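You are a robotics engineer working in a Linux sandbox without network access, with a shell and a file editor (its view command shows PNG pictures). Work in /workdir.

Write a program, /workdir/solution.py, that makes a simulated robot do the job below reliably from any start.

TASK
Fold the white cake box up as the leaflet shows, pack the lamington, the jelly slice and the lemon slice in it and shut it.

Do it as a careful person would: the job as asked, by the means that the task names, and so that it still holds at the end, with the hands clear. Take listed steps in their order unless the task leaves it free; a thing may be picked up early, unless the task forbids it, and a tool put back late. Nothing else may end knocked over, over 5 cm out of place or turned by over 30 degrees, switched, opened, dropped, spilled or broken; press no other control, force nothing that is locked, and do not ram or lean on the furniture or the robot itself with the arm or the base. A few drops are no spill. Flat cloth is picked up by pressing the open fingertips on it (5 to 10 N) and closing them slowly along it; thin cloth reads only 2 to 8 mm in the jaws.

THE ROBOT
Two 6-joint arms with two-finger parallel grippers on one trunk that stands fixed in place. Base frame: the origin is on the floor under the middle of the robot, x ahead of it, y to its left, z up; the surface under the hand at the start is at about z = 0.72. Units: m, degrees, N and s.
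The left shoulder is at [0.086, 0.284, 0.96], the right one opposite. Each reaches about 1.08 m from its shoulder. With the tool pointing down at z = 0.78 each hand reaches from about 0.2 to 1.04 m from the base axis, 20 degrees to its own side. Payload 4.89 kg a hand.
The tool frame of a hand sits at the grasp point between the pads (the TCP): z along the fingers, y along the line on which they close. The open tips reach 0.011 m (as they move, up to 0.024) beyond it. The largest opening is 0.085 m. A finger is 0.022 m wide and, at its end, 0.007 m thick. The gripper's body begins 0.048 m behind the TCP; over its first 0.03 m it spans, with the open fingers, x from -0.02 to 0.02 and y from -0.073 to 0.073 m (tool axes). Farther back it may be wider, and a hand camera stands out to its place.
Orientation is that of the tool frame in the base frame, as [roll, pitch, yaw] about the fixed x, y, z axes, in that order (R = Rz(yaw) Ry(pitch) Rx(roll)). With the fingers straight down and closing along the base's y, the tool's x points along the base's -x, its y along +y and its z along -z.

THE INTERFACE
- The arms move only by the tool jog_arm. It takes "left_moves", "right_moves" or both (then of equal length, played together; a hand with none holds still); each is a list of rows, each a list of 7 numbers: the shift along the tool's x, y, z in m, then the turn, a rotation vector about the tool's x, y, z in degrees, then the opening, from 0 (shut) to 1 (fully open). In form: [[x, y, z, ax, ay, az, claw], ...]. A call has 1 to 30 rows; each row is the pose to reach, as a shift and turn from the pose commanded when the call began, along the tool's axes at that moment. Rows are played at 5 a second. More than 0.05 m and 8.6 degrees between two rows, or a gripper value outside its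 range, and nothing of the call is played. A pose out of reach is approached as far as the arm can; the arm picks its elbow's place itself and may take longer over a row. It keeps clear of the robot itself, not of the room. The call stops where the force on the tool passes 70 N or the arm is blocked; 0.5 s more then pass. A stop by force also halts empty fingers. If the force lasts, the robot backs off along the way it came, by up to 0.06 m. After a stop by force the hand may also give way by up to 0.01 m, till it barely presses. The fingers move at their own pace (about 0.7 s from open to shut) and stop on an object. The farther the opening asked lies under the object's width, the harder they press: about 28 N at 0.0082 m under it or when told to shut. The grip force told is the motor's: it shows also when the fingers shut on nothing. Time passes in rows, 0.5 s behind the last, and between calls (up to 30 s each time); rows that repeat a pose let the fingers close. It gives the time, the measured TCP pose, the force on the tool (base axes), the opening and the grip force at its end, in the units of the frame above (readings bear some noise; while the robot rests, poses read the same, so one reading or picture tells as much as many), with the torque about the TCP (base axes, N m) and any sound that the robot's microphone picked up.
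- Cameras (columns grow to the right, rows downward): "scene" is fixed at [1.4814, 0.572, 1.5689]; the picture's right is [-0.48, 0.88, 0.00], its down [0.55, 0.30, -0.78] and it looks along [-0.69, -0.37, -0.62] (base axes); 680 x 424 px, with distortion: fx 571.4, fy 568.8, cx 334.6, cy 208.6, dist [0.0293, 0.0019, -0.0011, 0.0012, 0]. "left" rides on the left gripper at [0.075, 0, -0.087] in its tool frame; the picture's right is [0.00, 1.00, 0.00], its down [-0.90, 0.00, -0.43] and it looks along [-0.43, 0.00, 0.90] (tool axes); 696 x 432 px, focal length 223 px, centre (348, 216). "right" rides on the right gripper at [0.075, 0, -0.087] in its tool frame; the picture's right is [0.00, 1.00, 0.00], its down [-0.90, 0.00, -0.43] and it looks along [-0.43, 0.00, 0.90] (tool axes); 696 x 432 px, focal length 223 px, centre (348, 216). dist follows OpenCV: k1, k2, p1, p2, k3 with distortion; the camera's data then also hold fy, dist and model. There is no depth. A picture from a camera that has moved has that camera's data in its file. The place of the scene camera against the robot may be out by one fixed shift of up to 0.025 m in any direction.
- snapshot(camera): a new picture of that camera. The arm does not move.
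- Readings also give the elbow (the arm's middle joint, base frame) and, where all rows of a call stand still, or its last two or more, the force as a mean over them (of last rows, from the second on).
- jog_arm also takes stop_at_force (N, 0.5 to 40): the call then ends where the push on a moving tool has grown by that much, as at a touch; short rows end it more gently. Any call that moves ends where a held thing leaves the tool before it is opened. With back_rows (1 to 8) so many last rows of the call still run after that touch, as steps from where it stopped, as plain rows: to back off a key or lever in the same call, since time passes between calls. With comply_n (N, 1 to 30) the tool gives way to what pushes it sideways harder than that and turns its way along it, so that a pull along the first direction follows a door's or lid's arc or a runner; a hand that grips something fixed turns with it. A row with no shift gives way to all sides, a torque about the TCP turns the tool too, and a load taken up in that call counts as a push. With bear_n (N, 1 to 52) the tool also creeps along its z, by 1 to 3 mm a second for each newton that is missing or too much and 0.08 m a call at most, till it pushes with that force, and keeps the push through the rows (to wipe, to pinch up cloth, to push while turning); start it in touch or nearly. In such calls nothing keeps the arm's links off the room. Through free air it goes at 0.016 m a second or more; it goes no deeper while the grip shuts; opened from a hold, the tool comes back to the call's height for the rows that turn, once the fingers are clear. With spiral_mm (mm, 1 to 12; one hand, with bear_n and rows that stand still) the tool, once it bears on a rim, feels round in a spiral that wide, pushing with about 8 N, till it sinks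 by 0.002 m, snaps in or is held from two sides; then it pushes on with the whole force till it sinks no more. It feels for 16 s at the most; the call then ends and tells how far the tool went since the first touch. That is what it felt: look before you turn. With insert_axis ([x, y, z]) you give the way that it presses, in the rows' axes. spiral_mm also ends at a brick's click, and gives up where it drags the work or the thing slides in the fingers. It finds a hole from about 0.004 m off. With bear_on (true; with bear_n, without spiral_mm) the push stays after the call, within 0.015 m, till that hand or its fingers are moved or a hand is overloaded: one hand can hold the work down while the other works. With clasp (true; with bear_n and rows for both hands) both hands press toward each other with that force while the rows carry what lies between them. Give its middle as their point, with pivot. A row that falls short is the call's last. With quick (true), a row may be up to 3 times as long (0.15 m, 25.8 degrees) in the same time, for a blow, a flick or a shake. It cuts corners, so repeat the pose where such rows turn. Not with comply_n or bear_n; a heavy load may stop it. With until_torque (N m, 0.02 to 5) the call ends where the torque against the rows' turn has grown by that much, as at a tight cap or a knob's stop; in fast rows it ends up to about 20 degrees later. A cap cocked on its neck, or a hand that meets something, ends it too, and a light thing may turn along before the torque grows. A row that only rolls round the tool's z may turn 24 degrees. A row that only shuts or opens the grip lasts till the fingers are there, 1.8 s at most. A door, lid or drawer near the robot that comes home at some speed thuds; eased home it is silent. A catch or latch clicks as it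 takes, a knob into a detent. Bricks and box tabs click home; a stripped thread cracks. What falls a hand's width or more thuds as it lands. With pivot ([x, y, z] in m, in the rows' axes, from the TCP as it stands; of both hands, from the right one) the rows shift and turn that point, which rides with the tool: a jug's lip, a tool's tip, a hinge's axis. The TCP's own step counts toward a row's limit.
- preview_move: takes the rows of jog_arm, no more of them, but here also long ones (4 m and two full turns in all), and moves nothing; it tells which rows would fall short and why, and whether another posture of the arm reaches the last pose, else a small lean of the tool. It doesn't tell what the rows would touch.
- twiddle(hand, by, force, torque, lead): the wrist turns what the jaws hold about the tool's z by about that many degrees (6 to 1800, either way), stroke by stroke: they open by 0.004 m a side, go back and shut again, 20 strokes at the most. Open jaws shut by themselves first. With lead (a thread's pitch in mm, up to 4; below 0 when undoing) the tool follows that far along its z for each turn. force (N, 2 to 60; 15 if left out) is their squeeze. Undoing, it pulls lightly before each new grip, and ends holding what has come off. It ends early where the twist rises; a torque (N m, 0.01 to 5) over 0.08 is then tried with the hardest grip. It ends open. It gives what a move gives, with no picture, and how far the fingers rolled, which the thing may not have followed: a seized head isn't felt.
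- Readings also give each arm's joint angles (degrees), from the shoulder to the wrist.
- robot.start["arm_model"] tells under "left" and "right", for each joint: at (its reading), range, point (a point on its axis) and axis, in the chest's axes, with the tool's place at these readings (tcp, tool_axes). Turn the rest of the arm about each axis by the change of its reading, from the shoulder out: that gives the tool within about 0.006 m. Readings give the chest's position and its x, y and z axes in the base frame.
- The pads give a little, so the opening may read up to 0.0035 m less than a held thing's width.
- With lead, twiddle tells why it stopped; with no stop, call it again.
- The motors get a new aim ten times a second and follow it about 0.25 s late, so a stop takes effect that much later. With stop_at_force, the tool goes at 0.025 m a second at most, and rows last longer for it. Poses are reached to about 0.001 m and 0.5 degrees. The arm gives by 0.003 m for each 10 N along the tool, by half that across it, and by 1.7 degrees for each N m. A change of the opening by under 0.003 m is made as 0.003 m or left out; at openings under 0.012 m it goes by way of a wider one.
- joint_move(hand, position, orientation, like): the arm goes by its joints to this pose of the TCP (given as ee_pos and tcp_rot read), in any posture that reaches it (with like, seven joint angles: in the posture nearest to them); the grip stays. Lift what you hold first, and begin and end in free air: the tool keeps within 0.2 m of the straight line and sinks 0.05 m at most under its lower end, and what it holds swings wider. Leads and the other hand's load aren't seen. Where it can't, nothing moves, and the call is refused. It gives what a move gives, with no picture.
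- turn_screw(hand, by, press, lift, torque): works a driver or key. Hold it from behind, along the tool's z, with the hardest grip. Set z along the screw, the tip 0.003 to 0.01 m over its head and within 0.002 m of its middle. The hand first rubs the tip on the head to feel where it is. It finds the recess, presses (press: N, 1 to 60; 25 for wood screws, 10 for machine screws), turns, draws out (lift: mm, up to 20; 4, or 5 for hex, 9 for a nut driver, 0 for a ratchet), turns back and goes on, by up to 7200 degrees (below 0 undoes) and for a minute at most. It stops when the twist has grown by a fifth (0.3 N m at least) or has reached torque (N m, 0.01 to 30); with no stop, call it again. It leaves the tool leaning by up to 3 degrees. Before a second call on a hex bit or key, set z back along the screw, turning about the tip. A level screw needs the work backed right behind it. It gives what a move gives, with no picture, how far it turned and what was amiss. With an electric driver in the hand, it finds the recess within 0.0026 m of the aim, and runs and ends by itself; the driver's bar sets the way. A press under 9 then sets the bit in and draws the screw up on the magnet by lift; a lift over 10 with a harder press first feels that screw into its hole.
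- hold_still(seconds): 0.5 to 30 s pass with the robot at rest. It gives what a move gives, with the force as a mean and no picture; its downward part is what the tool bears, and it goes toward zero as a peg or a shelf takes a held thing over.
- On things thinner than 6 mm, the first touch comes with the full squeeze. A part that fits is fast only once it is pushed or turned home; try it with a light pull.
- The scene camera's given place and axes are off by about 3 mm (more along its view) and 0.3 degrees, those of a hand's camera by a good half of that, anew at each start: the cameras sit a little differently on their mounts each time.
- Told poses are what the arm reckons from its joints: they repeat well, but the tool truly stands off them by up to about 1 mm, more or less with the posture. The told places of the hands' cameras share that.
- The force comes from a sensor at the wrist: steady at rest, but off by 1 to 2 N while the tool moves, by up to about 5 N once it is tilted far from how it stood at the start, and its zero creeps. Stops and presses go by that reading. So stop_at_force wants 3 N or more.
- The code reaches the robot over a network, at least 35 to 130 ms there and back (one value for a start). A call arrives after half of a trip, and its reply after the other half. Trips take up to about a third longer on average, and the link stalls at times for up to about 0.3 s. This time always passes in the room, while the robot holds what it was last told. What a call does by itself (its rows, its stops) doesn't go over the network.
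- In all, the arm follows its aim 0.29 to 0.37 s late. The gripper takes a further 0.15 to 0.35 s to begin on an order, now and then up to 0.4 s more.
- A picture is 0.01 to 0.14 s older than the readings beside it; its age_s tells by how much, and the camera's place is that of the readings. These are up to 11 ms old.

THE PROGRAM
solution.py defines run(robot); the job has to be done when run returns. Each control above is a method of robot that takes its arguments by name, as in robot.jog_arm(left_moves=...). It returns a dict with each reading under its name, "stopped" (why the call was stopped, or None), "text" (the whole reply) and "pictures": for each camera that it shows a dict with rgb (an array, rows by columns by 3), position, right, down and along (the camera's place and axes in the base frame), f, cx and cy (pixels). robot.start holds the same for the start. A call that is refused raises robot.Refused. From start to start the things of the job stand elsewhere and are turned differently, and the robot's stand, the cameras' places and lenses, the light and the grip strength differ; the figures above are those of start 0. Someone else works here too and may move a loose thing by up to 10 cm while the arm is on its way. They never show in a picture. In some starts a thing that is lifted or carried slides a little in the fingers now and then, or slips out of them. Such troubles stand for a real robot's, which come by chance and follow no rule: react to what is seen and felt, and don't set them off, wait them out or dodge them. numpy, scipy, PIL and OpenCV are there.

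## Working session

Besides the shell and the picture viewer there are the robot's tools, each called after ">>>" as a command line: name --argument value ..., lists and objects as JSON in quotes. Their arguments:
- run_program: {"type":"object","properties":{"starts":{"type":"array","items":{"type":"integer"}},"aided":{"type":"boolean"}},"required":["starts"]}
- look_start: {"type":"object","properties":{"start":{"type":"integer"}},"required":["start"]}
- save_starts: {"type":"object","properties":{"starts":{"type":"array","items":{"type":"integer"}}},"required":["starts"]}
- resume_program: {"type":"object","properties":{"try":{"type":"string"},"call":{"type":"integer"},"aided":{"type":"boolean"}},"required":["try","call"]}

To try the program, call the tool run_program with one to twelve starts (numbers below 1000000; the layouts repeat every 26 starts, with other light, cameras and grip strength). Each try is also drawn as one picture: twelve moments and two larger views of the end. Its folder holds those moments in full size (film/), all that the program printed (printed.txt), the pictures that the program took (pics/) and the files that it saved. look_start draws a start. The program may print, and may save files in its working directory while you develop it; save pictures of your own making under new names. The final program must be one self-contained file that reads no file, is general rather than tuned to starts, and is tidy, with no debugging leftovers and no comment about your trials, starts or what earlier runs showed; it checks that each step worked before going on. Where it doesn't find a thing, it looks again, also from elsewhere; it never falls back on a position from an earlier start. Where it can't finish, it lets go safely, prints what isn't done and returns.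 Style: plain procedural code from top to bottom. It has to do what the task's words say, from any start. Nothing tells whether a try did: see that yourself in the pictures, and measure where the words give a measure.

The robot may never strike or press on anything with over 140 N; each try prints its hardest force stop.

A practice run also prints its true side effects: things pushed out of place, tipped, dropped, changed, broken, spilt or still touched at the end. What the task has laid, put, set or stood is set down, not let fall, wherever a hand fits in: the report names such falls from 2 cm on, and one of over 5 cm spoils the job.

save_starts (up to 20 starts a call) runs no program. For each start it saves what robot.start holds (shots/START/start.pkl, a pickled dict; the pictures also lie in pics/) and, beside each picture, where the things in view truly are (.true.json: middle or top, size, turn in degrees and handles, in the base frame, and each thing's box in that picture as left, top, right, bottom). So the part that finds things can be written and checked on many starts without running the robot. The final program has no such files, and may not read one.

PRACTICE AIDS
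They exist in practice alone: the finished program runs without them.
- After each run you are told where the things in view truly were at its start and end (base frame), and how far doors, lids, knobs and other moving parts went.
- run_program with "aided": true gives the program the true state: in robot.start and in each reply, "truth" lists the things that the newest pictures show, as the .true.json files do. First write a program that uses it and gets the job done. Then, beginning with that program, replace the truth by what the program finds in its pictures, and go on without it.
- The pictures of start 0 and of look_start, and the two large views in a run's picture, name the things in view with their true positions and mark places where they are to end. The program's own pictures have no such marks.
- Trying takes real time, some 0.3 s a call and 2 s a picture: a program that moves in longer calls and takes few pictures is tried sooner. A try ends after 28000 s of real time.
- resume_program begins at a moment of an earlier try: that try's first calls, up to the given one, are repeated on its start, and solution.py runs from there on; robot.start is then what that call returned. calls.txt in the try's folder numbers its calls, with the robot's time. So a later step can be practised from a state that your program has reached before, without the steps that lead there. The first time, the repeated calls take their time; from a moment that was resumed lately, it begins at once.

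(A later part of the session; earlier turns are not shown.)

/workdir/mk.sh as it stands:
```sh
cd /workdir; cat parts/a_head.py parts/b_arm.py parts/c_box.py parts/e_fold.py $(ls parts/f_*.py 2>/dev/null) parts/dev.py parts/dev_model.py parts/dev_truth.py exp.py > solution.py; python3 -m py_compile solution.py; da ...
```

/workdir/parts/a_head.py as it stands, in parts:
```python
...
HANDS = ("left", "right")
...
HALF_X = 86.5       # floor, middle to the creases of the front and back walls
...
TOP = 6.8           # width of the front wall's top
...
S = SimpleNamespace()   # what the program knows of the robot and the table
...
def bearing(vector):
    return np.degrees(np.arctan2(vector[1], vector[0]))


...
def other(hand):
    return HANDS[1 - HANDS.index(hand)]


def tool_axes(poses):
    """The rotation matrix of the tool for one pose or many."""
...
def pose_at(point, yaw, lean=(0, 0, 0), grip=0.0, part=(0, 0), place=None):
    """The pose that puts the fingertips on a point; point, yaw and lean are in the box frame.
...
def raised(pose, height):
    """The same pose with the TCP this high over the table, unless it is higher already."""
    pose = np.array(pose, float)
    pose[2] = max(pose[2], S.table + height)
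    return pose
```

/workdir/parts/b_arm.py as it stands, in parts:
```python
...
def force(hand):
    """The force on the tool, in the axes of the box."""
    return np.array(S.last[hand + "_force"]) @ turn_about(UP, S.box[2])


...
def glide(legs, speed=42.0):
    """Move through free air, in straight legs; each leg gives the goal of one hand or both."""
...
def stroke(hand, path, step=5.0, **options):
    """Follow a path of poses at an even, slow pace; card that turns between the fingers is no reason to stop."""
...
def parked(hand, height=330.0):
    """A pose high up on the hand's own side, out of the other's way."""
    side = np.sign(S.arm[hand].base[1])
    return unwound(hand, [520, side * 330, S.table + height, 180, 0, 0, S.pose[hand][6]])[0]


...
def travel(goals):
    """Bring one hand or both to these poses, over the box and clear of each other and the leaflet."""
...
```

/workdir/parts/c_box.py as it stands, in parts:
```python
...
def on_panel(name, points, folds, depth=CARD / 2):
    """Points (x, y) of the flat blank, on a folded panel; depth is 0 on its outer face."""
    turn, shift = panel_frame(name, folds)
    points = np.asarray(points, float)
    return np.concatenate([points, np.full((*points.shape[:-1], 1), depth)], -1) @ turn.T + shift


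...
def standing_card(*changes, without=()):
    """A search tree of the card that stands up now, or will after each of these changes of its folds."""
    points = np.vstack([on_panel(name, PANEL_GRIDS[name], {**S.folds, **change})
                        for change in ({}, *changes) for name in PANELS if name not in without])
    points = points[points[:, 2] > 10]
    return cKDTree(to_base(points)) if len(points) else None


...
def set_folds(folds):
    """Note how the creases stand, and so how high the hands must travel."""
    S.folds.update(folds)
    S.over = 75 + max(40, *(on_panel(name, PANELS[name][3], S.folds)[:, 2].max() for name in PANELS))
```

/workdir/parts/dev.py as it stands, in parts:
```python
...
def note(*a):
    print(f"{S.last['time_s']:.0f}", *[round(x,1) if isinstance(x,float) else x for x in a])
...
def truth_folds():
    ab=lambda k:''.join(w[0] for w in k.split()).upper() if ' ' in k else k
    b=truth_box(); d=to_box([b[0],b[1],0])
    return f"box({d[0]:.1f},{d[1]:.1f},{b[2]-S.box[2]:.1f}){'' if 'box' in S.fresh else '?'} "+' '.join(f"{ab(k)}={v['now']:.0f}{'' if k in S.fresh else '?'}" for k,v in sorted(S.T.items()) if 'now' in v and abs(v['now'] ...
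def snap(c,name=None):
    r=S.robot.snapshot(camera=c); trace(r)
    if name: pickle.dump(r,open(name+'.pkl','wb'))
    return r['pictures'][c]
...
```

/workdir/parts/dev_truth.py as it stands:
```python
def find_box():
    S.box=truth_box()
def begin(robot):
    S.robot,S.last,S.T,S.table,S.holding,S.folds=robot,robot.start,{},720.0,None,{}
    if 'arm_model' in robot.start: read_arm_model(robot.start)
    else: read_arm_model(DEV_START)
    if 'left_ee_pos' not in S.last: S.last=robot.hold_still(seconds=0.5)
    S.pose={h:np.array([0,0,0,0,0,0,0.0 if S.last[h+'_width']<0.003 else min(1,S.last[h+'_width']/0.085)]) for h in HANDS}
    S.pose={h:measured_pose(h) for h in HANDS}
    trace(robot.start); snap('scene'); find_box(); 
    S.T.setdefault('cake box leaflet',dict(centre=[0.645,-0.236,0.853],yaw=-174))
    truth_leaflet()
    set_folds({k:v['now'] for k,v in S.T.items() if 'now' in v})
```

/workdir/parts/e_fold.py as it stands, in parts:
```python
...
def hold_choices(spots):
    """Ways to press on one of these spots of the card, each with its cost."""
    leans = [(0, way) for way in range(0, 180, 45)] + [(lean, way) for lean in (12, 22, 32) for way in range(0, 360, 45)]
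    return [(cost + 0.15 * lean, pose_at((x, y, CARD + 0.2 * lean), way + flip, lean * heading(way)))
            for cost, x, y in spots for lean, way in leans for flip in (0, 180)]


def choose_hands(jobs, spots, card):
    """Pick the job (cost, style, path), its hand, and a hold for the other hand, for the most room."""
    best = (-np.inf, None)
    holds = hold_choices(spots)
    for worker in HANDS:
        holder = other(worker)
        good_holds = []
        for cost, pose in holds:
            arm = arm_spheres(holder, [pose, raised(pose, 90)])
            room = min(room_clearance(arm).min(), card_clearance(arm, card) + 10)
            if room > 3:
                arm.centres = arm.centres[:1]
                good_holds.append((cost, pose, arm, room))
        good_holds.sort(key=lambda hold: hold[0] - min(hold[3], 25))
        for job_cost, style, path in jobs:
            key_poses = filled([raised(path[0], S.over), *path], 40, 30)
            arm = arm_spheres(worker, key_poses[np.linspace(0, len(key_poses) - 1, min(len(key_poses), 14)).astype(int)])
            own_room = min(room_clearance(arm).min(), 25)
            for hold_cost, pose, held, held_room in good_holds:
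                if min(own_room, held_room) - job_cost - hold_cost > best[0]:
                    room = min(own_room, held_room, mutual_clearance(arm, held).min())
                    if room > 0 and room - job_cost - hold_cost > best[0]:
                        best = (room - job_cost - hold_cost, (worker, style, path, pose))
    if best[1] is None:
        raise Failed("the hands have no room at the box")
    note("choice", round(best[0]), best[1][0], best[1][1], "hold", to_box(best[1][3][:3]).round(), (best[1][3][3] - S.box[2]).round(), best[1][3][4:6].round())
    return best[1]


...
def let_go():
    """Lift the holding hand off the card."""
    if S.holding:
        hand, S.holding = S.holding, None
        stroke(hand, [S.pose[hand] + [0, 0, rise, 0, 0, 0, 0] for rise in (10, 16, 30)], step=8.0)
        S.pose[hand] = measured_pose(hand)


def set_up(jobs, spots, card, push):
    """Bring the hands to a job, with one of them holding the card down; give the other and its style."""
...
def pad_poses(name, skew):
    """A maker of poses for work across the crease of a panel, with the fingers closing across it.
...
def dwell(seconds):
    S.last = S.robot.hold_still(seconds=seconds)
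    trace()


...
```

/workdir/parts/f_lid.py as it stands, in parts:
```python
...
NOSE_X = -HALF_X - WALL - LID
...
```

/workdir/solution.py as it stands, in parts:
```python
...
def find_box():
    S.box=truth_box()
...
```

>>> resume_program --try "029_start0" --call 225 --aided true

```text
start 0: the program ran to its end; ended at 545 s after 24 calls; force stops 0; side effects: none; picture: runs/030_start0/film.png
truly, at the start (base frame, m): white cake box middle [0.63, 0.129, 0.721], turned 111.0 degrees; lamington middle [0.946, 0.124, 0.743], turned 146.0 degrees; white cake box inside top [0.628, 0.129, 0.723], turned 111.0 degrees; jelly slice middle [0.9, 0.065, 0.742], turned 139.0 degrees; lemon slice middle [0.854, 0.006, 0.742], turned 144.0 degrees; cake box leaflet middle [0.645, -0.236, 0.853], turned -174.0 degrees; white cake box right front ear middle [0.697, 0.27, 0.721], turned to -0.0 degrees (shut 90.0, open 0.0); white cake box right side middle [0.592, 0.231, 0.721], turned to -0.0 degrees (shut 90.0, open 0.0); white cake box left back ear middle [0.563, -0.011, 0.721], turned to 0.0 degrees (shut 90.0, open 0.0); white cake box left lid wing middle [0.454, -0.041, 0.721], turned to 0.0 degrees (shut 90.0, open 0.0); white cake box right back ear middle [0.487, 0.191, 0.721], turned to 0.0 degrees (shut 90.0, open 0.0); white cake box left side middle [0.668, 0.028, 0.721], turned to -0.0 degrees (shut 90.0, open 0.0); white cake box lid middle [0.423, 0.051, 0.721], turned to 0.0 degrees (shut 90.0, open 0.0); white cake box front wall middle [0.736, 0.169, 0.721], turned to -0.0 degrees (shut 90.0, open 0.0); white cake box back wall middle [0.524, 0.089, 0.721], turned to -0.0 degrees (shut 90.0, open 0.0); white cake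 box wall top middle [0.764, 0.18, 0.721], turned to -0.0 degrees (shut 90.0, open 0.0)
truly, at the end (base frame, m): white cake box middle [0.639, 0.132, 0.721], turned 111.0 degrees; lamington middle [0.946, 0.124, 0.743], turned 146.0 degrees; white cake box inside top [0.638, 0.131, 0.723], turned 111.0 degrees; jelly slice middle [0.9, 0.065, 0.742], turned 139.0 degrees; lemon slice middle [0.854, 0.006, 0.742], turned 144.0 degrees; cake box leaflet middle [0.645, -0.236, 0.853], turned -174.0 degrees; white cake box right lid wing middle [0.436, 0.137, 0.818], turned to 91.9 degrees (shut 90.0, open 0.0); white cake box right side middle [0.61, 0.208, 0.748], turned to 89.5 degrees (shut 90.0, open 0.0); white cake box right back ear middle [0.542, 0.151, 0.748], turned to 87.5 degrees (shut 90.0, open 0.0); white cake box lid flap middle [0.396, 0.04, 0.867], turned to 65.8 degrees (shut 90.0, open 0.0); white cake box lid middle [0.455, 0.062, 0.799], turned to -0.3 degrees (shut 90.0, open 0.0); white cake box wall top middle [0.717, 0.161, 0.775], turned to 82.1 degrees (shut 90.0, open 0.0); white cake box back wall middle [0.538, 0.093, 0.737], turned to 35.2 degrees (shut 90.0, open 0.0); white cake box inner wall middle [0.714, 0.16, 0.749], turned to 97.0 degrees (shut 90.0, open 0.0); white cake box front wall middle [0.72, 0.162, 0.748], turned to 89.5 degrees (shut 90.0, open 0.0); white cake box left lid wing middle [0.49, -0.006, 0.818], turned to 91.2 degrees (shut 90.0, open 0.0)
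truly, parts that move: white cake box right front ear turns from 90 (shut) to 0 (open) degrees: -0 at the start, -0 to -0 on the way, -0 at the end; white cake box right side turns from 90 (shut) to 0 (open) degrees: -0 at the start, -0 to 89.5 on the way, 89.5 at the end; white cake box left back ear turns from 90 (shut) to 0 (open) degrees: 0 at the start, 0 to 153.2 on the way, 88.1 at the end; white cake box left lid wing turns from 90 (shut) to 0 (open) degrees: 0 at the start, 0 to 91.3 on the way, 91.2 at the end; white cake box right back ear turns from 90 (shut) to 0 (open) degrees: 0 at the start, 0 to 152.4 on the way, 87.5 at the end; white cake box left side turns from 90 (shut) to 0 (open) degrees: -0 at the start, -0 to 89.4 on the way, 89.4 at the end; white cake box lid turns from 90 (shut) to 0 (open) degrees: 0 at the start, -0.3 to 9 on the way, -0.3 at the end; white cake box front wall turns from 90 (shut) to 0 (open) degrees: -0 at the start, -0 to 89.5 on the way, 89.5 at the end
492 choice 9 left 90 hold [ 30. -13.  30.] 270.0 [ 11. -30.]
492 travel dip 0.0 5
517   grip 0.0 [3.6 0.7 1.3]
520   raise [ 5.5  1.2 -3.9] 3.3 box(-0.0,0.1,-0.1) flap=64 LBE=88 LW=92 lid=8 RBE=88 RW=91
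523   raise [ 1.7 -2.9 -5.7] 3.3 box(-0.0,0.1,-0.1) flap=64 LBE=88 LW=92 lid=9 RBE=88 RW=91
527   raise [-2.4 -6.2 -1.6] 3.3 box(0.5,0.2,-0.2) BW=86 flap=48 LBE=89 LW=92 lid=8 RBE=89 RW=91?
539 back wall box(0.2,-0.1,0.1) BW=35 flap=66 LBE=88 LW=92 RBE=88 RW=91
539 travel dip 0.0 3
545 box(0.2,0.0,0.1) BW=35 flap=66 LBE=88 LW=92 RBE=88? RW=91
```

```bash
cd /workdir && cat >> parts/f_lid.py <<'E'


def on_lid(wall, lid, back=0.0):
    """The lid's outer face, this far back from its nose, as distance out from the back crease and height."""
    x, _, z = on_panel("lid", (NOSE_X + back, 0), {"back wall": wall, "lid": lid}, 0)
    return np.array([-HALF_X - x, z])


def shutting_paths(skew):
    """The ways of the fingers that push the lid over, tuck its flap in, and bring it down."""
    pad = pad_poses("back wall", skew)
    rest = S.folds["back wall"]
    over = [pad(*on_lid(rest, 0) + [30, -14], 80, 10)]
    over += [pad(*on_lid(wall, lid) - [2.5, 14], 80, 10) for wall, lid in zip(np.linspace(rest, 90, 7), (0, 1, 2, 2, 3, 4, 5))]
    over += [pad(*on_lid(90, lid, back), 80, lean) for lid, back, lean in ((6, 28, 10), (15, 28, 8), (25, 28, 6), (35, 28, 5))]
    tuck = [pad(*on_lid(90, lid, 27), gap, lean) for lid, gap, lean in ((46, 80, 5), (57, 80, 5), (58, 50, 4))]
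    for lid, flap in ((59, 72), (60, 84), (62, 96), (65, 106), (69, 112), (73, 112), (77.5, 112)):
        rear = on_lid(90, lid, 27)
        x, _, z = on_panel("flap", (NOSE_X - 25, 0), {"back wall": 90, "lid": lid, "flap": flap}, 0)
        span = rear - [-HALF_X - x, z]
        tuck.append(pad(*rear, np.linalg.norm(span), -bearing(span)))
    down = [pad(*on_lid(90, lid, 26), gap, lean) for lid, gap, lean in ((78.5, 36, -30), (80, 44, -16), (83, 56, -4), (88, 66, 4), (92, 66, 6))]
    return over, tuck, down


def shut_lid():
    def jobs():
        return [(0, skew, list(itertools.chain(*shutting_paths(skew)))) for skew in (90, -90)]

    def show(tag):
        snap("scene"); snap(hand)
        note(tag, force(hand), round(S.last[hand + "_width"] * 1000), truth_folds())

    card = standing_card({"back wall": 65}, {"back wall": 90, "lid": 0}, {"back wall": 90, "lid": 20}, {"back wall": 90, "lid": 35})
    hand, skew = set_up(lambda: [(0, skew, shutting_paths(skew)[0]) for skew in (90, -90)], [(0, 20, 25), (0, 20, -25)], card, 25)
    over, tuck, down = shutting_paths(skew)
    glide([{hand: over[0]}])
    for part in (over[1:5], over[5:8], over[8:10], over[10:]):
        stroke(hand, part, step=10.0)
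        show("  over")
    holder = S.holding
    let_go()
    glide([{holder: S.pose[holder] - np.r_[tool_axes(S.pose[holder])[:, 2] * 130, 0, 0, 0, 0]}])
    set_folds({"back wall": 90, "lid": 35})
    travel({holder: parked(holder)})
    show("  alone")
    for part in (tuck[:2], tuck[2:3], tuck[3:5], tuck[5:7], tuck[7:9], tuck[9:], down[:2], down[2:]):
        stroke(hand, part, step=5.0)
        show("  tuck")
    dwell(6)
    show("  pressed")
    stroke(hand, [raised(down[-1], 150)], step=10.0)
    show("shut")
E
cat > exp.py <<'E'
def run(robot):
    begin(robot); S.mute=('LFE','RFE','LS','RS','FW','WT','IW')
    set_folds({'right side':90,'left side':90,'left front ear':90,'right front ear':90,'front wall':90,'wall top':82,'inner wall':97,'left back ear':88,'right back ear':88,'left wing':91,'right wing':91,'flap':66,'back wall':35})
    shut_lid()
    dwell(20)
    travel({h:parked(h) for h in HANDS}); snap('scene'); note(truth_folds())
E
sh mk.sh; tail -1 runs/030_start0/calls.txt
```

```text
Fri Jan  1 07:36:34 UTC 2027
249 545.1 s snapshot
```

>>> resume_program --try "030_start0" --call 249 --aided true

```text
start 0: the program crashed; ended at 545 s after 1 calls; force stops 0; side effects: none; picture: runs/031_start0/film.png
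truly, at the start (base frame, m): white cake box middle [0.63, 0.129, 0.721], turned 111.0 degrees; lamington middle [0.946, 0.124, 0.743], turned 146.0 degrees; white cake box inside top [0.628, 0.129, 0.723], turned 111.0 degrees; jelly slice middle [0.9, 0.065, 0.742], turned 139.0 degrees; lemon slice middle [0.854, 0.006, 0.742], turned 144.0 degrees; cake box leaflet middle [0.645, -0.236, 0.853], turned -174.0 degrees; white cake box right front ear middle [0.697, 0.27, 0.721], turned to -0.0 degrees (shut 90.0, open 0.0); white cake box right side middle [0.592, 0.231, 0.721], turned to -0.0 degrees (shut 90.0, open 0.0); white cake box left back ear middle [0.563, -0.011, 0.721], turned to 0.0 degrees (shut 90.0, open 0.0); white cake box left lid wing middle [0.454, -0.041, 0.721], turned to 0.0 degrees (shut 90.0, open 0.0); white cake box right back ear middle [0.487, 0.191, 0.721], turned to 0.0 degrees (shut 90.0, open 0.0); white cake box left side middle [0.668, 0.028, 0.721], turned to -0.0 degrees (shut 90.0, open 0.0); white cake box lid middle [0.423, 0.051, 0.721], turned to 0.0 degrees (shut 90.0, open 0.0); white cake box front wall middle [0.736, 0.169, 0.721], turned to -0.0 degrees (shut 90.0, open 0.0); white cake box back wall middle [0.524, 0.089, 0.721], turned to -0.0 degrees (shut 90.0, open 0.0); white cake box wall top middle [0.764, 0.18, 0.721], turned to -0.0 degrees (shut 90.0, open 0.0)
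truly, at the end (base frame, m): white cake box middle [0.639, 0.132, 0.721], turned 111.0 degrees; lamington middle [0.946, 0.124, 0.743], turned 146.0 degrees; white cake box inside top [0.638, 0.131, 0.723], turned 111.0 degrees; jelly slice middle [0.9, 0.065, 0.742], turned 139.0 degrees; lemon slice middle [0.854, 0.006, 0.742], turned 144.0 degrees; cake box leaflet middle [0.645, -0.236, 0.853], turned -174.0 degrees; white cake box right lid wing middle [0.436, 0.137, 0.818], turned to 91.9 degrees (shut 90.0, open 0.0); white cake box right side middle [0.61, 0.208, 0.748], turned to 89.5 degrees (shut 90.0, open 0.0); white cake box right back ear middle [0.542, 0.151, 0.748], turned to 87.5 degrees (shut 90.0, open 0.0); white cake box lid flap middle [0.396, 0.04, 0.867], turned to 65.8 degrees (shut 90.0, open 0.0); white cake box lid middle [0.455, 0.062, 0.799], turned to -0.3 degrees (shut 90.0, open 0.0); white cake box wall top middle [0.717, 0.161, 0.775], turned to 82.1 degrees (shut 90.0, open 0.0); white cake box back wall middle [0.538, 0.093, 0.737], turned to 35.2 degrees (shut 90.0, open 0.0); white cake box inner wall middle [0.714, 0.16, 0.749], turned to 97.0 degrees (shut 90.0, open 0.0); white cake box left lid wing middle [0.49, -0.006, 0.818], turned to 91.2 degrees (shut 90.0, open 0.0); white cake box front wall middle [0.72, 0.162, 0.748], turned to 89.5 degrees (shut 90.0, open 0.0)
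truly, parts that move: white cake box right front ear turns from 90 (shut) to 0 (open) degrees: -0 at the start, -0 to 89.6 on the way, 89.6 at the end; white cake box right side turns from 90 (shut) to 0 (open) degrees: -0 at the start, -0 to 89.5 on the way, 89.5 at the end; white cake box left back ear turns from 90 (shut) to 0 (open) degrees: 0 at the start, 0 to 89.3 on the way, 88.1 at the end; white cake box left lid wing turns from 90 (shut) to 0 (open) degrees: 0 at the start, 0 to 91.2 on the way, 91.2 at the end; white cake box right back ear turns from 90 (shut) to 0 (open) degrees: 0 at the start, 0 to 87.5 on the way, 87.5 at the end; white cake box left side turns from 90 (shut) to 0 (open) degrees: -0 at the start, -0 to 89.4 on the way, 89.4 at the end; white cake box lid turns from 90 (shut) to 0 (open) degrees: 0 at the start, -0.3 to 9 on the way, -0.3 at the end; white cake box front wall turns from 90 (shut) to 0 (open) degrees: -0 at the start, -0 to 89.5 on the way, 89.5 at the end
   >> ['taken']
Traceback (most recent call last):
  File "solution.py", line 866, in run
    shut_lid()
    ~~~~~~~~^^
  File "solution.py", line 792, in shut_lid
    hand, skew = set_up(lambda: [(0, skew, shutting_paths(skew)[0]) for skew in (90, -90)], [(0, 20, 25), (0, 20, -25)], card, 25)
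                 ~~~~~~^^^^^^^^^^^^^^^^^^^^^^^^^^^^^^^^^^^^^^^^^^^^^^^^^^^^^^^^^^^^^^^^^^^^^^^^^^^^^^^^^^^^^^^^^^^^^^^^^^^^^^^^^^^
  File "solution.py", line 527, in set_up
    worker, style, path, hold = choose_hands(jobs(), spots, card)
                                ~~~~~~~~~~~~^^^^^^^^^^^^^^^^^^^^^
  File "solution.py", line 502, in choose_hands
    raise Failed("the hands have no room at the box")
<run_path>.Failed: the hands have no room at the box
```

```bash
cd /workdir && python3 - <<'E'
s=open('parts/e_fold.py').read()
s=s.replace("def choose_hands(jobs, spots, card):","def choose_hands(jobs, holds, card):")
s=s.replace("    holds = hold_choices(spots)\n","")
s=s.replace("worker, style, path, hold = choose_hands(jobs(), spots, card)","worker, style, path, hold = choose_hands(jobs(), hold_choices(spots), card)")
open('parts/e_fold.py','w').write(s)
s=open('parts/b_arm.py').read()
open('parts/b_arm.py','w').write(s)
s=open('parts/a_head.py').read()
s+='''

def drawn_back(pose, distance, grip=None):
    """The same pose, this far back along the fingers, and perhaps with another opening."""
    pose = np.array(pose, float)
    pose[:3] -= distance * tool_axes(pose)[:, 2]
    pose[6] = pose[6] if grip is None else grip
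    return pose
'''
open('parts/a_head.py','w').write(s)
s=open('parts/f_lid.py').read()
old=s[s.index("    card = standing_card({\"back wall\": 65}"):s.index("    glide([{hand: over[0]}])")]
new='''    card = standing_card({"back wall": 65}, {"back wall": 90}, {"back wall": 90, "lid": 20}, {"back wall": 90, "lid": 35},
                         without=("front wall", "wall top", "inner wall", "left front ear", "right front ear"))
    holds = [(0.1 * lean, pose_at((HALF_X - TOP / 2, sy * 20, 30), yaw, (0, sy * lean, 0)))
             for sy in SIDE for yaw in (90, -90) for lean in (25, 35, 44)]
    hand, skew, path, hold = choose_hands([(0, skew, shutting_paths(skew)[0]) for skew in (90, -90)], holds, card)
    holder = other(hand)
    travel({holder: drawn_back(hold, 60, 0.4), hand: raised(path[0], S.over)})
    stroke(holder, [drawn_back(hold, 0, 0.4)], step=10.0)
    stroke(holder, [hold] * 4)
    note("  pinch", S.last[holder + "_width"] * 1000, force(holder), truth_folds())
    find_box()
    over, tuck, down = shutting_paths(skew)
'''
s=s.replace(old,new)
old=s[s.index("    holder = S.holding\n"):s.index('    set_folds({"back wall": 90, "lid": 35})')]
new='''    stroke(holder, [drawn_back(hold, 0, 0.35)] * 3)
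    glide([{holder: drawn_back(hold, 110, 0.35)}])
'''
s=s.replace(old,new)
s=s.replace('''    def jobs():
        return [(0, skew, list(itertools.chain(*shutting_paths(skew)))) for skew in (90, -90)]

''','')
open('parts/f_lid.py','w').write(s)
E
sh mk.sh
cat > fake.py <<'E'
# dry run of solution.py against a perfect kinematic robot (no contacts)
import pickle,json,sys,time,numpy as np,importlib.util
from scipy.spatial.transform import Rotation as R
class Robot:
    Refused=Exception
    def __init__(s,n):
        s.start=pickle.load(open(f'shots/{n}/start.pkl','rb')); T={}
        for c in ('scene','left','right'):
            for t in json.load(open(f'shots/{n}/pics/000_{c}.true.json'))['things']: T[t['name']]=t
        s.start['truth']=list(T.values()); s.r=dict(s.start); s.r['text']='time_s'; s.calls=0
    def jog_arm(s,**k):
        s.calls+=1
        for h in ('left','right'):
            if h+'_moves' in k:
                rows=np.array(k[h+'_moves']); assert len(rows)<=30
                d=np.diff(np.vstack([np.zeros(7),rows]),axis=0); assert np.linalg.norm(d[:,:3],axis=1).max()<0.05,d
                q=R.from_rotvec(np.vstack([np.zeros(3),rows[:,3:6]]),degrees=True); assert np.degrees((q[:-1].inv()*q[1:]).magnitude()).max()<8.6
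                A=R.from_euler('xyz',s.r[h+'_tcp_rot'],degrees=True); row=rows[-1].copy()
                if 'stop_at_force' in k: row[:3]*=0.6
                s.r[h+'_ee_pos']=list(np.array(s.r[h+'_ee_pos'])+A.apply(row[:3])); s.r[h+'_tcp_rot']=list((A*R.from_rotvec(row[3:6],degrees=True)).as_euler('xyz',degrees=True)); s.r[h+'_width']=row[6]*0.085
        s.r['time_s']+=0.5+0.2*len(rows); s.r['stopped']='touch' if 'stop_at_force' in k else None
        return dict(s.r)
    def snapshot(s,camera): return dict(s.r,pictures=s.start['pictures'])
    def hold_still(s,seconds): s.r['time_s']+=seconds; return dict(s.r)
def load():
    spec=importlib.util.spec_from_file_location('sol','solution.py'); m=importlib.util.module_from_spec(spec); spec.loader.exec_module(m)
    m.lift_edge=lambda hand,name,width,skew,**k: m.glide([{hand:m.pad_poses(name,skew)(width+8,9)}])
    m.truth_folds=lambda:''
    return m
if __name__=='__main__':
    m=load()
    for n in sys.argv[1:]:
        t=time.time(); r=Robot(n); m.run(r); print('start',n,'calls',r.calls,'sim',r.r['time_s'],'cpu',time.time()-t)
E
python3 fake.py 0
```

```text
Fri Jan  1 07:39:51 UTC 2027Traceback (most recent call last):
  File "/workdir/fake.py", line 33, in <module>
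    t=time.time(); r=Robot(n); m.run(r); print('start',n,'calls',r.calls,'sim',r.r['time_s'],'cpu',time.time()-t)
                               ~~~~~^^^
  File "/workdir/solution.py", line 878, in run
    shut_lid()
    ~~~~~~~~^^
  File "/workdir/solution.py", line 799, in shut_lid
    hand, skew, path, hold = choose_hands([(0, skew, shutting_paths(skew)[0]) for skew in (90, -90)], holds, card)
                             ~~~~~~~~~~~~^^^^^^^^^^^^^^^^^^^^^^^^^^^^^^^^^^^^^^^^^^^^^^^^^^^^^^^^^^^^^^^^^^^^^^^^^
  File "/workdir/solution.py", line 509, in choose_hands
    raise Failed("the hands have no room at the box")
sol.Failed: the hands have no room at the box
```

```bash
cd /workdir && cat mk.sh && wc -l parts/* && cat parts/a_head.py parts/b_arm.py
```

```text
cd /workdir; cat parts/a_head.py parts/b_arm.py parts/c_box.py parts/e_fold.py $(ls parts/f_*.py 2>/dev/null) parts/dev.py parts/dev_model.py parts/dev_truth.py exp.py > solution.py; python3 -m py_compile solution.py; date
  122 parts/a_head.py
  261 parts/b_arm.py
   91 parts/c_box.py
   38 parts/dev.py
    1 parts/dev_model.py
   13 parts/dev_truth.py
  246 parts/e_fold.py
  102 parts/f_lid.py
  874 total
"""Fold the cake box as its leaflet shows, pack the three cakes and shut the lid.

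Lengths are in mm and angles in degrees, except where the robot's own metres are converted.
The box frame has its origin on the table under the middle of the box's floor, X toward the
front wall, Y to the left of that and Z up.  A pose of a hand is the 7-vector
[x, y, z, yaw, lean_x, lean_y, grip] in the base frame: the TCP, the bearing of the side that
carries the camera, the lean of the wrist away from the vertical, and the opening (0 to 1).
"""
import itertools
from types import SimpleNamespace

import cv2
import numpy as np
from scipy import ndimage, optimize
from scipy.spatial import cKDTree
from scipy.spatial.transform import Rotation

HANDS = ("left", "right")
UP = np.array([0.0, 0.0, 1.0])

# The blank.
CARD = 3.0          # thickness
HALF_X = 86.5       # floor, middle to the creases of the front and back walls
HALF_Y = 81.5       # floor, middle to the creases of the sides
WALL = 53.0         # height of the walls
EAR_X = 83.0        # middle of a side to the crease of an ear
TOP = 6.8           # width of the front wall's top
INNER = 50.0        # inner wall without its tabs
LID = 163.0
LID_HALF = 77.0
WING = 44.0
FLAP = 43.0

S = SimpleNamespace()   # what the program knows of the robot and the table


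class Failed(Exception):
    """A step that could not be done."""


# ---------------------------------------------------------------- geometry

def sind(angle):
    return np.sin(np.radians(angle))


def cosd(angle):
    return np.cos(np.radians(angle))


def heading(angle):
    """The level unit vector with this bearing."""
    return np.array([cosd(angle), sind(angle), 0.0])


def bearing(vector):
    return np.degrees(np.arctan2(vector[1], vector[0]))


def wrap(angle):
    return (angle + 180.0) % 360.0 - 180.0


def turn_about(axis, angle):
    return Rotation.from_rotvec(np.asarray(axis, float) * angle, degrees=True).as_matrix()


def to_base(points, place=None):
    """Points of the box frame (or of the frame at place = x, y, yaw) in the base frame."""
    x, y, yaw = S.box if place is None else place
    return np.asarray(points, float) @ turn_about(UP, yaw).T + [x, y, S.table]


def to_box(points, place=None):
    x, y, yaw = S.box if place is None else place
    return (np.asarray(points, float) - [x, y, S.table]) @ turn_about(UP, yaw)


def other(hand):
    return HANDS[1 - HANDS.index(hand)]


def tool_axes(poses):
    """The rotation matrix of the tool for one pose or many."""
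    poses = np.asarray(poses, float)
    yaw, lean_x, lean_y = poses[..., 3], poses[..., 4], poses[..., 5]
    zero = np.zeros_like(yaw)
    upright = Rotation.from_euler("xyz", np.stack([zero + 180, zero, yaw], -1), degrees=True)
    lean = Rotation.from_rotvec(np.stack([-lean_y, lean_x, zero], -1), degrees=True)
    return (lean * upright).as_matrix()


def tip_reach(grip):
    """How far the fingertips stand beyond the TCP at this opening."""
    return np.interp(grip, [0, 0.25, 0.5, 0.75, 1], [24, 23.6, 21.6, 17.6, 11])


def pose_at(point, yaw, lean=(0, 0, 0), grip=0.0, part=(0, 0), place=None):
    """The pose that puts the fingertips on a point; point, yaw and lean are in the box frame.

    part is the spot of the fingertips that is meant, along the tool's x and y from their middle.
    """
    turn = (S.box if place is None else place)[2]
    lean = turn_about(UP, turn) @ np.asarray(lean, float)
    pose = np.array([0, 0, 0, yaw + turn, lean[0], lean[1], grip], float)
    pose[:3] = to_base(point, place) - tool_axes(pose) @ [part[0], part[1], tip_reach(grip)]
    return pose


def raised(pose, height):
    """The same pose with the TCP this high over the table, unless it is higher already."""
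    pose = np.array(pose, float)
    pose[2] = max(pose[2], S.table + height)
    return pose


def drawn_back(pose, distance, grip=None):
    """The same pose, this far back along the fingers, and perhaps with another opening."""
    pose = np.array(pose, float)
    pose[:3] -= distance * tool_axes(pose)[:, 2]
    pose[6] = pose[6] if grip is None else grip
    return pose


# ---------------------------------------------------------------- the arms' shape

# Spheres (x, y, z, radius) in the tool frame: the fingers shut and open, then the rigid rest.
FINGERS_SHUT = np.array([[0, 2, 12, 12], [0, 4, -6, 13], [0, 15, -25, 18], [0, 28, -45, 21], [0, 42, -65, 22]], float)
FINGERS_OPEN = np.array([[0, 46, 0, 12], [0, 48, -18, 13], [0, 55, -36, 18], [0, 54, -56, 21], [0, 50, -78, 22]], float)
HAND_BODY = np.array([[0, 0, -72, 28], [0, 12, -100, 37], [0, -12, -100, 37], [0, 0, -135, 42], [0, 0, -170, 42],
                      [0, 0, -205, 42], [0, 0, -242, 48], [0, 0, -265, 42], [82, 0, -100, 27], [52, 0, -120, 18],
                      [-46, 0, -84, 27], [-46, 0, -116, 27], [-40, 0, -178, 14]], float)
FINGER_SPHERES = 2 * len(FINGERS_SHUT)
HAND_SPHERES = FINGER_SPHERES + len(HAND_BODY)


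def read_arm_model(start):
    """The link lengths and the shoulder of each arm, from the robot's own model."""
    S.arm = {}
    for hand in HANDS:
        model = start["arm_model"][hand]
        point = 1000 * (np.array(model["point"]) @ np.array(start["chest axes"]) + start["chest position"])
        tcp = 1000 * (np.array(model["tcp"]) @ np.array(start["chest axes"]) + start["chest position"])
        across = np.array(model["axis"][1]) @ np.array(start["chest axes"])
        offsets = (point - point[0]) @ across
        flat = point - np.outer(offsets, across)
        wrist = np.array(model["axis"][5]) @ np.array(start["chest axes"])
        neck = abs((point[6] - point[5]) @ wrist)
        centre = point[5] + wrist * ((point[6] - point[5]) @ wrist)
        S.arm[hand] = SimpleNamespace(
            base=point[0], offsets=offsets, neck=neck, tool=np.linalg.norm(tcp - centre),
            upper=np.linalg.norm(flat[3] - flat[1]), fore=np.linalg.norm(flat[4] - flat[3]))


def arm_spheres(hand, poses):
    """Spheres that cover the arm at each pose, the wrist's roll, and the reach that is left."""
    arm = S.arm[hand]
    poses = np.atleast_2d(poses)
    axes = tool_axes(poses)
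    x, z = axes[:, :, 0], axes[:, :, 2]
    centre = poses[:, :3] - arm.tool * z
    span = centre - arm.base
    radius = np.maximum(np.hypot(span[:, 0], span[:, 1]), 1.2 * abs(arm.offsets[5]))
    swing = np.arctan2(span[:, 1], span[:, 0]) - np.arcsin(arm.offsets[5] / radius)
    ahead = np.stack([np.cos(swing), np.sin(swing), 0 * swing], 1)
    across = np.cross(UP, ahead)
    neck = np.cross(z, across)
    neck /= np.linalg.norm(neck, axis=1, keepdims=True)
    knuckle = centre - arm.neck * neck
    wrist = knuckle + (arm.offsets[4] - arm.offsets[5]) * across
    roll = np.degrees(np.arctan2(np.sum(np.cross(neck, x) * z, 1), -np.sum(neck * x, 1)))
    out, high = np.sum((wrist - arm.base) * ahead, 1), wrist[:, 2] - arm.base[2]
    stretch = np.hypot(out, high)
    rise = np.arctan2(high, out) + np.arccos(np.clip(
        (arm.upper ** 2 + stretch ** 2 - arm.fore ** 2) / (2 * arm.upper * stretch), -1, 1))
    elbow = arm.base + arm.upper * (np.cos(rise)[:, None] * ahead + np.sin(rise)[:, None] * UP)
    grip = poses[:, 6, None, None]
    fingers = FINGERS_SHUT * (1 - grip) + FINGERS_OPEN * grip
    local = np.concatenate([fingers, fingers * [1, -1, 1, 1], np.broadcast_to(HAND_BODY, (len(poses), *HAND_BODY.shape))], 1)
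    centres = [poses[:, None, :3] + np.einsum("nij,nkj->nki", axes, local[:, :, :3])]
    radii = list(local[0, :, 3])
    outward = np.sign(arm.offsets[4] - arm.offsets[5]) * across
    for a, b, count, size in ((centre, knuckle - 20 * neck, 4, 45), (knuckle, wrist + 20 * outward, 5, 45),
                              (wrist, elbow + arm.offsets[3] * across, 9, 46),
                              (elbow + arm.offsets[1] * across, arm.base + arm.offsets[1] * across, 7, 62)):
        share = np.linspace(0, 1, count)[None, :, None]
        centres.append(a[:, None] * (1 - share) + b[:, None] * share)
        radii += [size] * count
    spare = np.minimum(arm.upper + arm.fore - stretch, stretch - 180)
    return SimpleNamespace(centres=np.concatenate(centres, 1), radii=np.array(radii), roll=roll,
                           spare=spare, swing=np.degrees(swing))


def unwound(hand, path):
    """The path with its yaw written so that plain interpolation keeps the wrist's roll in range."""
    path = np.array(path, float, ndmin=2)
    arm = arm_spheres(hand, path)
    path[:, 3] += 360 * np.round((arm.swing + 180 + arm.roll - path[:, 3]) / 360)
    return path


def room_clearance(arm):
    """At each pose, the room of an arm from its limits, the table and whatever stands tall on it."""
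    room = [4 * (171 - np.abs(arm.roll)), arm.spare - 8,
            (arm.centres[:, FINGER_SPHERES:, 2] - arm.radii[FINGER_SPHERES:]).min(1) - S.table - 10,
            np.where(np.abs(np.diff(arm.roll, prepend=arm.roll[0])) > 180, -100.0, 100.0)]
    if S.tall is not None:
        room.append((S.tall.query(arm.centres, distance_upper_bound=130)[0] - arm.radii).min(1))
    return np.min(room, 0)


def mutual_clearance(one, two):
    """At each pose, the room between two arms; one of them may stand still."""
    distance = np.linalg.norm(one.centres[:, :, None] - two.centres[:, None], axis=3)
    return (distance - one.radii[:, None] - two.radii).min((1, 2))


def filled(path, step=25.0, turn=12.0):
    """The path with poses put in, so that no two lie farther apart than this."""
    path = np.array(path, float, ndmin=2)
    rows = [path[0]]
    for a, b in zip(path, path[1:]):
        count = int(np.ceil(max(np.linalg.norm(b[:3] - a[:3]) / step, np.linalg.norm(b[3:6] - a[3:6]) / turn, 1)))
        rows += [a + (b - a) * k / count for k in range(1, count + 1)]
    return np.array(rows)


# ---------------------------------------------------------------- moving

def measured_pose(hand):
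    axes = Rotation.from_euler("xyz", S.last[hand + "_tcp_rot"], degrees=True).as_matrix()
    hinge = np.cross(UP, -axes[:, 2])
    tilt = np.degrees(np.arctan2(np.linalg.norm(hinge), -axes[2, 2]))
    hinge /= max(np.linalg.norm(hinge), 1e-9)
    yaw = bearing(turn_about(hinge, -tilt) @ axes[:, 0])
    pose = [*(1000 * np.array(S.last[hand + "_ee_pos"])), yaw, hinge[1] * tilt, -hinge[0] * tilt, S.pose[hand][6]]
    return unwound(hand, pose)[0]


def fingertip(hand, part=(0, 0)):
    """Where the fingertips are, in the box frame."""
    pose = measured_pose(hand)
    return to_box(pose[:3] + tool_axes(pose) @ [part[0], part[1], tip_reach(pose[6])])


def force(hand):
    """The force on the tool, in the axes of the box."""
    return np.array(S.last[hand + "_force"]) @ turn_about(UP, S.box[2])


def play(rows, **options):
    """Play rows of poses, given for one hand or both; tell why the robot stopped, if it did."""
    count = max(len(poses) for poses in rows.values())
    rows = {hand: np.array([*poses, *[poses[-1]] * (count - len(poses))]) for hand, poses in rows.items()}
    calls = int(np.ceil(count / 30))
    for chunk in np.array_split(np.arange(count), calls):
        moves = {}
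        for hand, poses in rows.items():
            axes = tool_axes(S.pose[hand])
            shifts = (poses[chunk, :3] - S.pose[hand][:3]) @ axes / 1000
            turns = Rotation.from_matrix(axes.T @ tool_axes(poses[chunk])).as_rotvec(degrees=True)
            moves[hand + "_moves"] = np.column_stack([shifts, turns, np.clip(poses[chunk, 6], 0, 1)]).tolist()
        S.last = S.robot.jog_arm(**moves, **options)
        trace()
        for hand, poses in rows.items():
            S.pose[hand] = poses[chunk[-1]].copy()
            if S.last["stopped"] or "bear_n" in options:
                S.pose[hand] = measured_pose(hand)
        if S.last["stopped"]:
            return S.last["stopped"]
    return None


def glide_rows(start, goal, speed):
    """Rows from start to goal (for any number of hands) that speed up and slow down gently."""
    need = max(max(np.linalg.norm(goal[hand][:3] - start[hand][:3]) / speed,
                   np.linalg.norm(goal[hand][3:6] - start[hand][3:6]) / 8.0) for hand in goal)
    ramp = np.array([0.2, 0.5, 0.8])
    for count in itertools.count(2):
        pace = np.minimum(np.r_[ramp, np.ones(count)][:count], np.r_[ramp, np.ones(count)][:count][::-1])
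        if pace.sum() >= need:
            break
    share = (np.cumsum(pace) / pace.sum())[:, None]
    return {hand: start[hand] * (1 - share) + goal[hand] * share for hand in goal}


def glide(legs, speed=42.0):
    """Move through free air, in straight legs; each leg gives the goal of one hand or both."""
    hands = [hand for hand in HANDS if any(hand in leg for leg in legs)]
    now = {hand: S.pose[hand] for hand in hands}
    calls = [{hand: [] for hand in hands}]
    for leg in legs:
        goal = {hand: unwound(hand, leg[hand])[0] if hand in leg else now[hand] for hand in hands}
        if all(np.abs(goal[hand] - now[hand]).max() < 0.01 for hand in hands):
            continue
        rows = glide_rows(now, goal, speed)
        if len(calls[-1][hands[0]]) + len(rows[hands[0]]) > 30:
            calls.append({hand: [] for hand in hands})
        for hand in hands:
            calls[-1][hand] += list(rows[hand])
        now = goal
    for rows in calls:
        if hands and rows[hands[0]] and play(rows):
            raise Failed("a hand was stopped on its way: " + S.last["stopped"])


def stroke(hand, path, step=5.0, **options):
    """Follow a path of poses at an even, slow pace; card that turns between the fingers is no reason to stop."""
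    rows = filled([S.pose[hand], *unwound(hand, path)], step, 7.0)[1:]
    for _ in range(8):
        stopped = play({hand: rows}, **options)
        if not stopped or "left the tool" not in stopped:
            break
        nearest = np.linalg.norm(rows[:, :6] - S.pose[hand][:6], axis=1).argmin()
        rows = filled([S.pose[hand], *rows[nearest:]], step, 7.0)[1:]
    if stopped and "stop_at_force" not in options:
        raise Failed("a hand was stopped at work: " + stopped)
    return stopped


def resync(hands=HANDS):
    """In free air: take over the measured pose where a push has left the commanded one unknown."""
    for hand in hands:
        pose = measured_pose(hand)
        if np.linalg.norm(pose[:3] - S.pose[hand][:3]) > 1.5 or np.linalg.norm(pose[3:6] - S.pose[hand][3:6]) > 0.8:
            S.pose[hand] = pose


def route_dip(start, legs, margin=25.0):
    """How much tighter than the margin a route gets, apart from leaving a tight start or nearing a tight end."""
    now, poses = dict(start), {hand: [] for hand in HANDS}
    for leg in legs:
        goal = {**now, **leg}
        count = 1 + max(len(filled([now[hand], goal[hand]])) for hand in HANDS)
        for hand in HANDS:
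            poses[hand] += list(np.linspace(now[hand], goal[hand], count))
        now = goal
    arms = [arm_spheres(hand, np.array(poses[hand])) for hand in HANDS]
    room = np.minimum([mutual_clearance(*arms), *(room_clearance(arm) for arm in arms)], margin)
    level = np.minimum(np.maximum.accumulate(room, 1), np.maximum.accumulate(room[:, ::-1], 1)[:, ::-1])
    return (level - room).max()


def parked(hand, height=330.0):
    """A pose high up on the hand's own side, out of the other's way."""
    side = np.sign(S.arm[hand].base[1])
    return unwound(hand, [520, side * 330, S.table + height, 180, 0, 0, S.pose[hand][6]])[0]


def routes(start, goals):
    """Ways to these goals, the simple ones first; a hand without a goal stays where it is."""
    for height in (S.over, S.over + 100, max(S.over + 150, 380)):
        lifted = {hand: raised(start[hand], height) for hand in goals}
        above = {hand: raised(goals[hand], height) for hand in goals}
        aside = {hand: parked(hand, max(height, 330)) for hand in goals}
        yield [lifted, above, goals]
        if len(goals) == 1:
            yield [lifted, aside, above, goals]
            continue
        for a, b in (HANDS, HANDS[::-1]):
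            yield [lifted, {a: above[a]}, {b: above[b]}, goals]
            yield [lifted, {a: aside[a]}, {b: above[b]}, {a: above[a]}, goals]
        yield [lifted, aside, above, goals]
        for (a, b), (c, d) in itertools.product((HANDS, HANDS[::-1]), repeat=2):
            yield [{a: lifted[a]}, {a: aside[a]}, {b: lifted[b]}, {b: aside[b]},
                   {c: above[c]}, {c: goals[c]}, {d: above[d]}, {d: goals[d]}]


def travel(goals):
    """Bring one hand or both to these poses, over the box and clear of each other and the leaflet."""
    start = {hand: S.pose[hand] for hand in HANDS}
    best = (np.inf, None)
    for route in routes(start, {hand: unwound(hand, goal)[0] for hand, goal in goals.items()}):
        dip = route_dip(start, route)
        if dip < best[0]:
            best = (dip, route)
        if dip < 5:
            break
    note("travel dip", best[0], len(best[1]))
    if best[0] > 20:
        raise Failed("no free way for the hands")
    glide(best[1])
    resync(goals)
```

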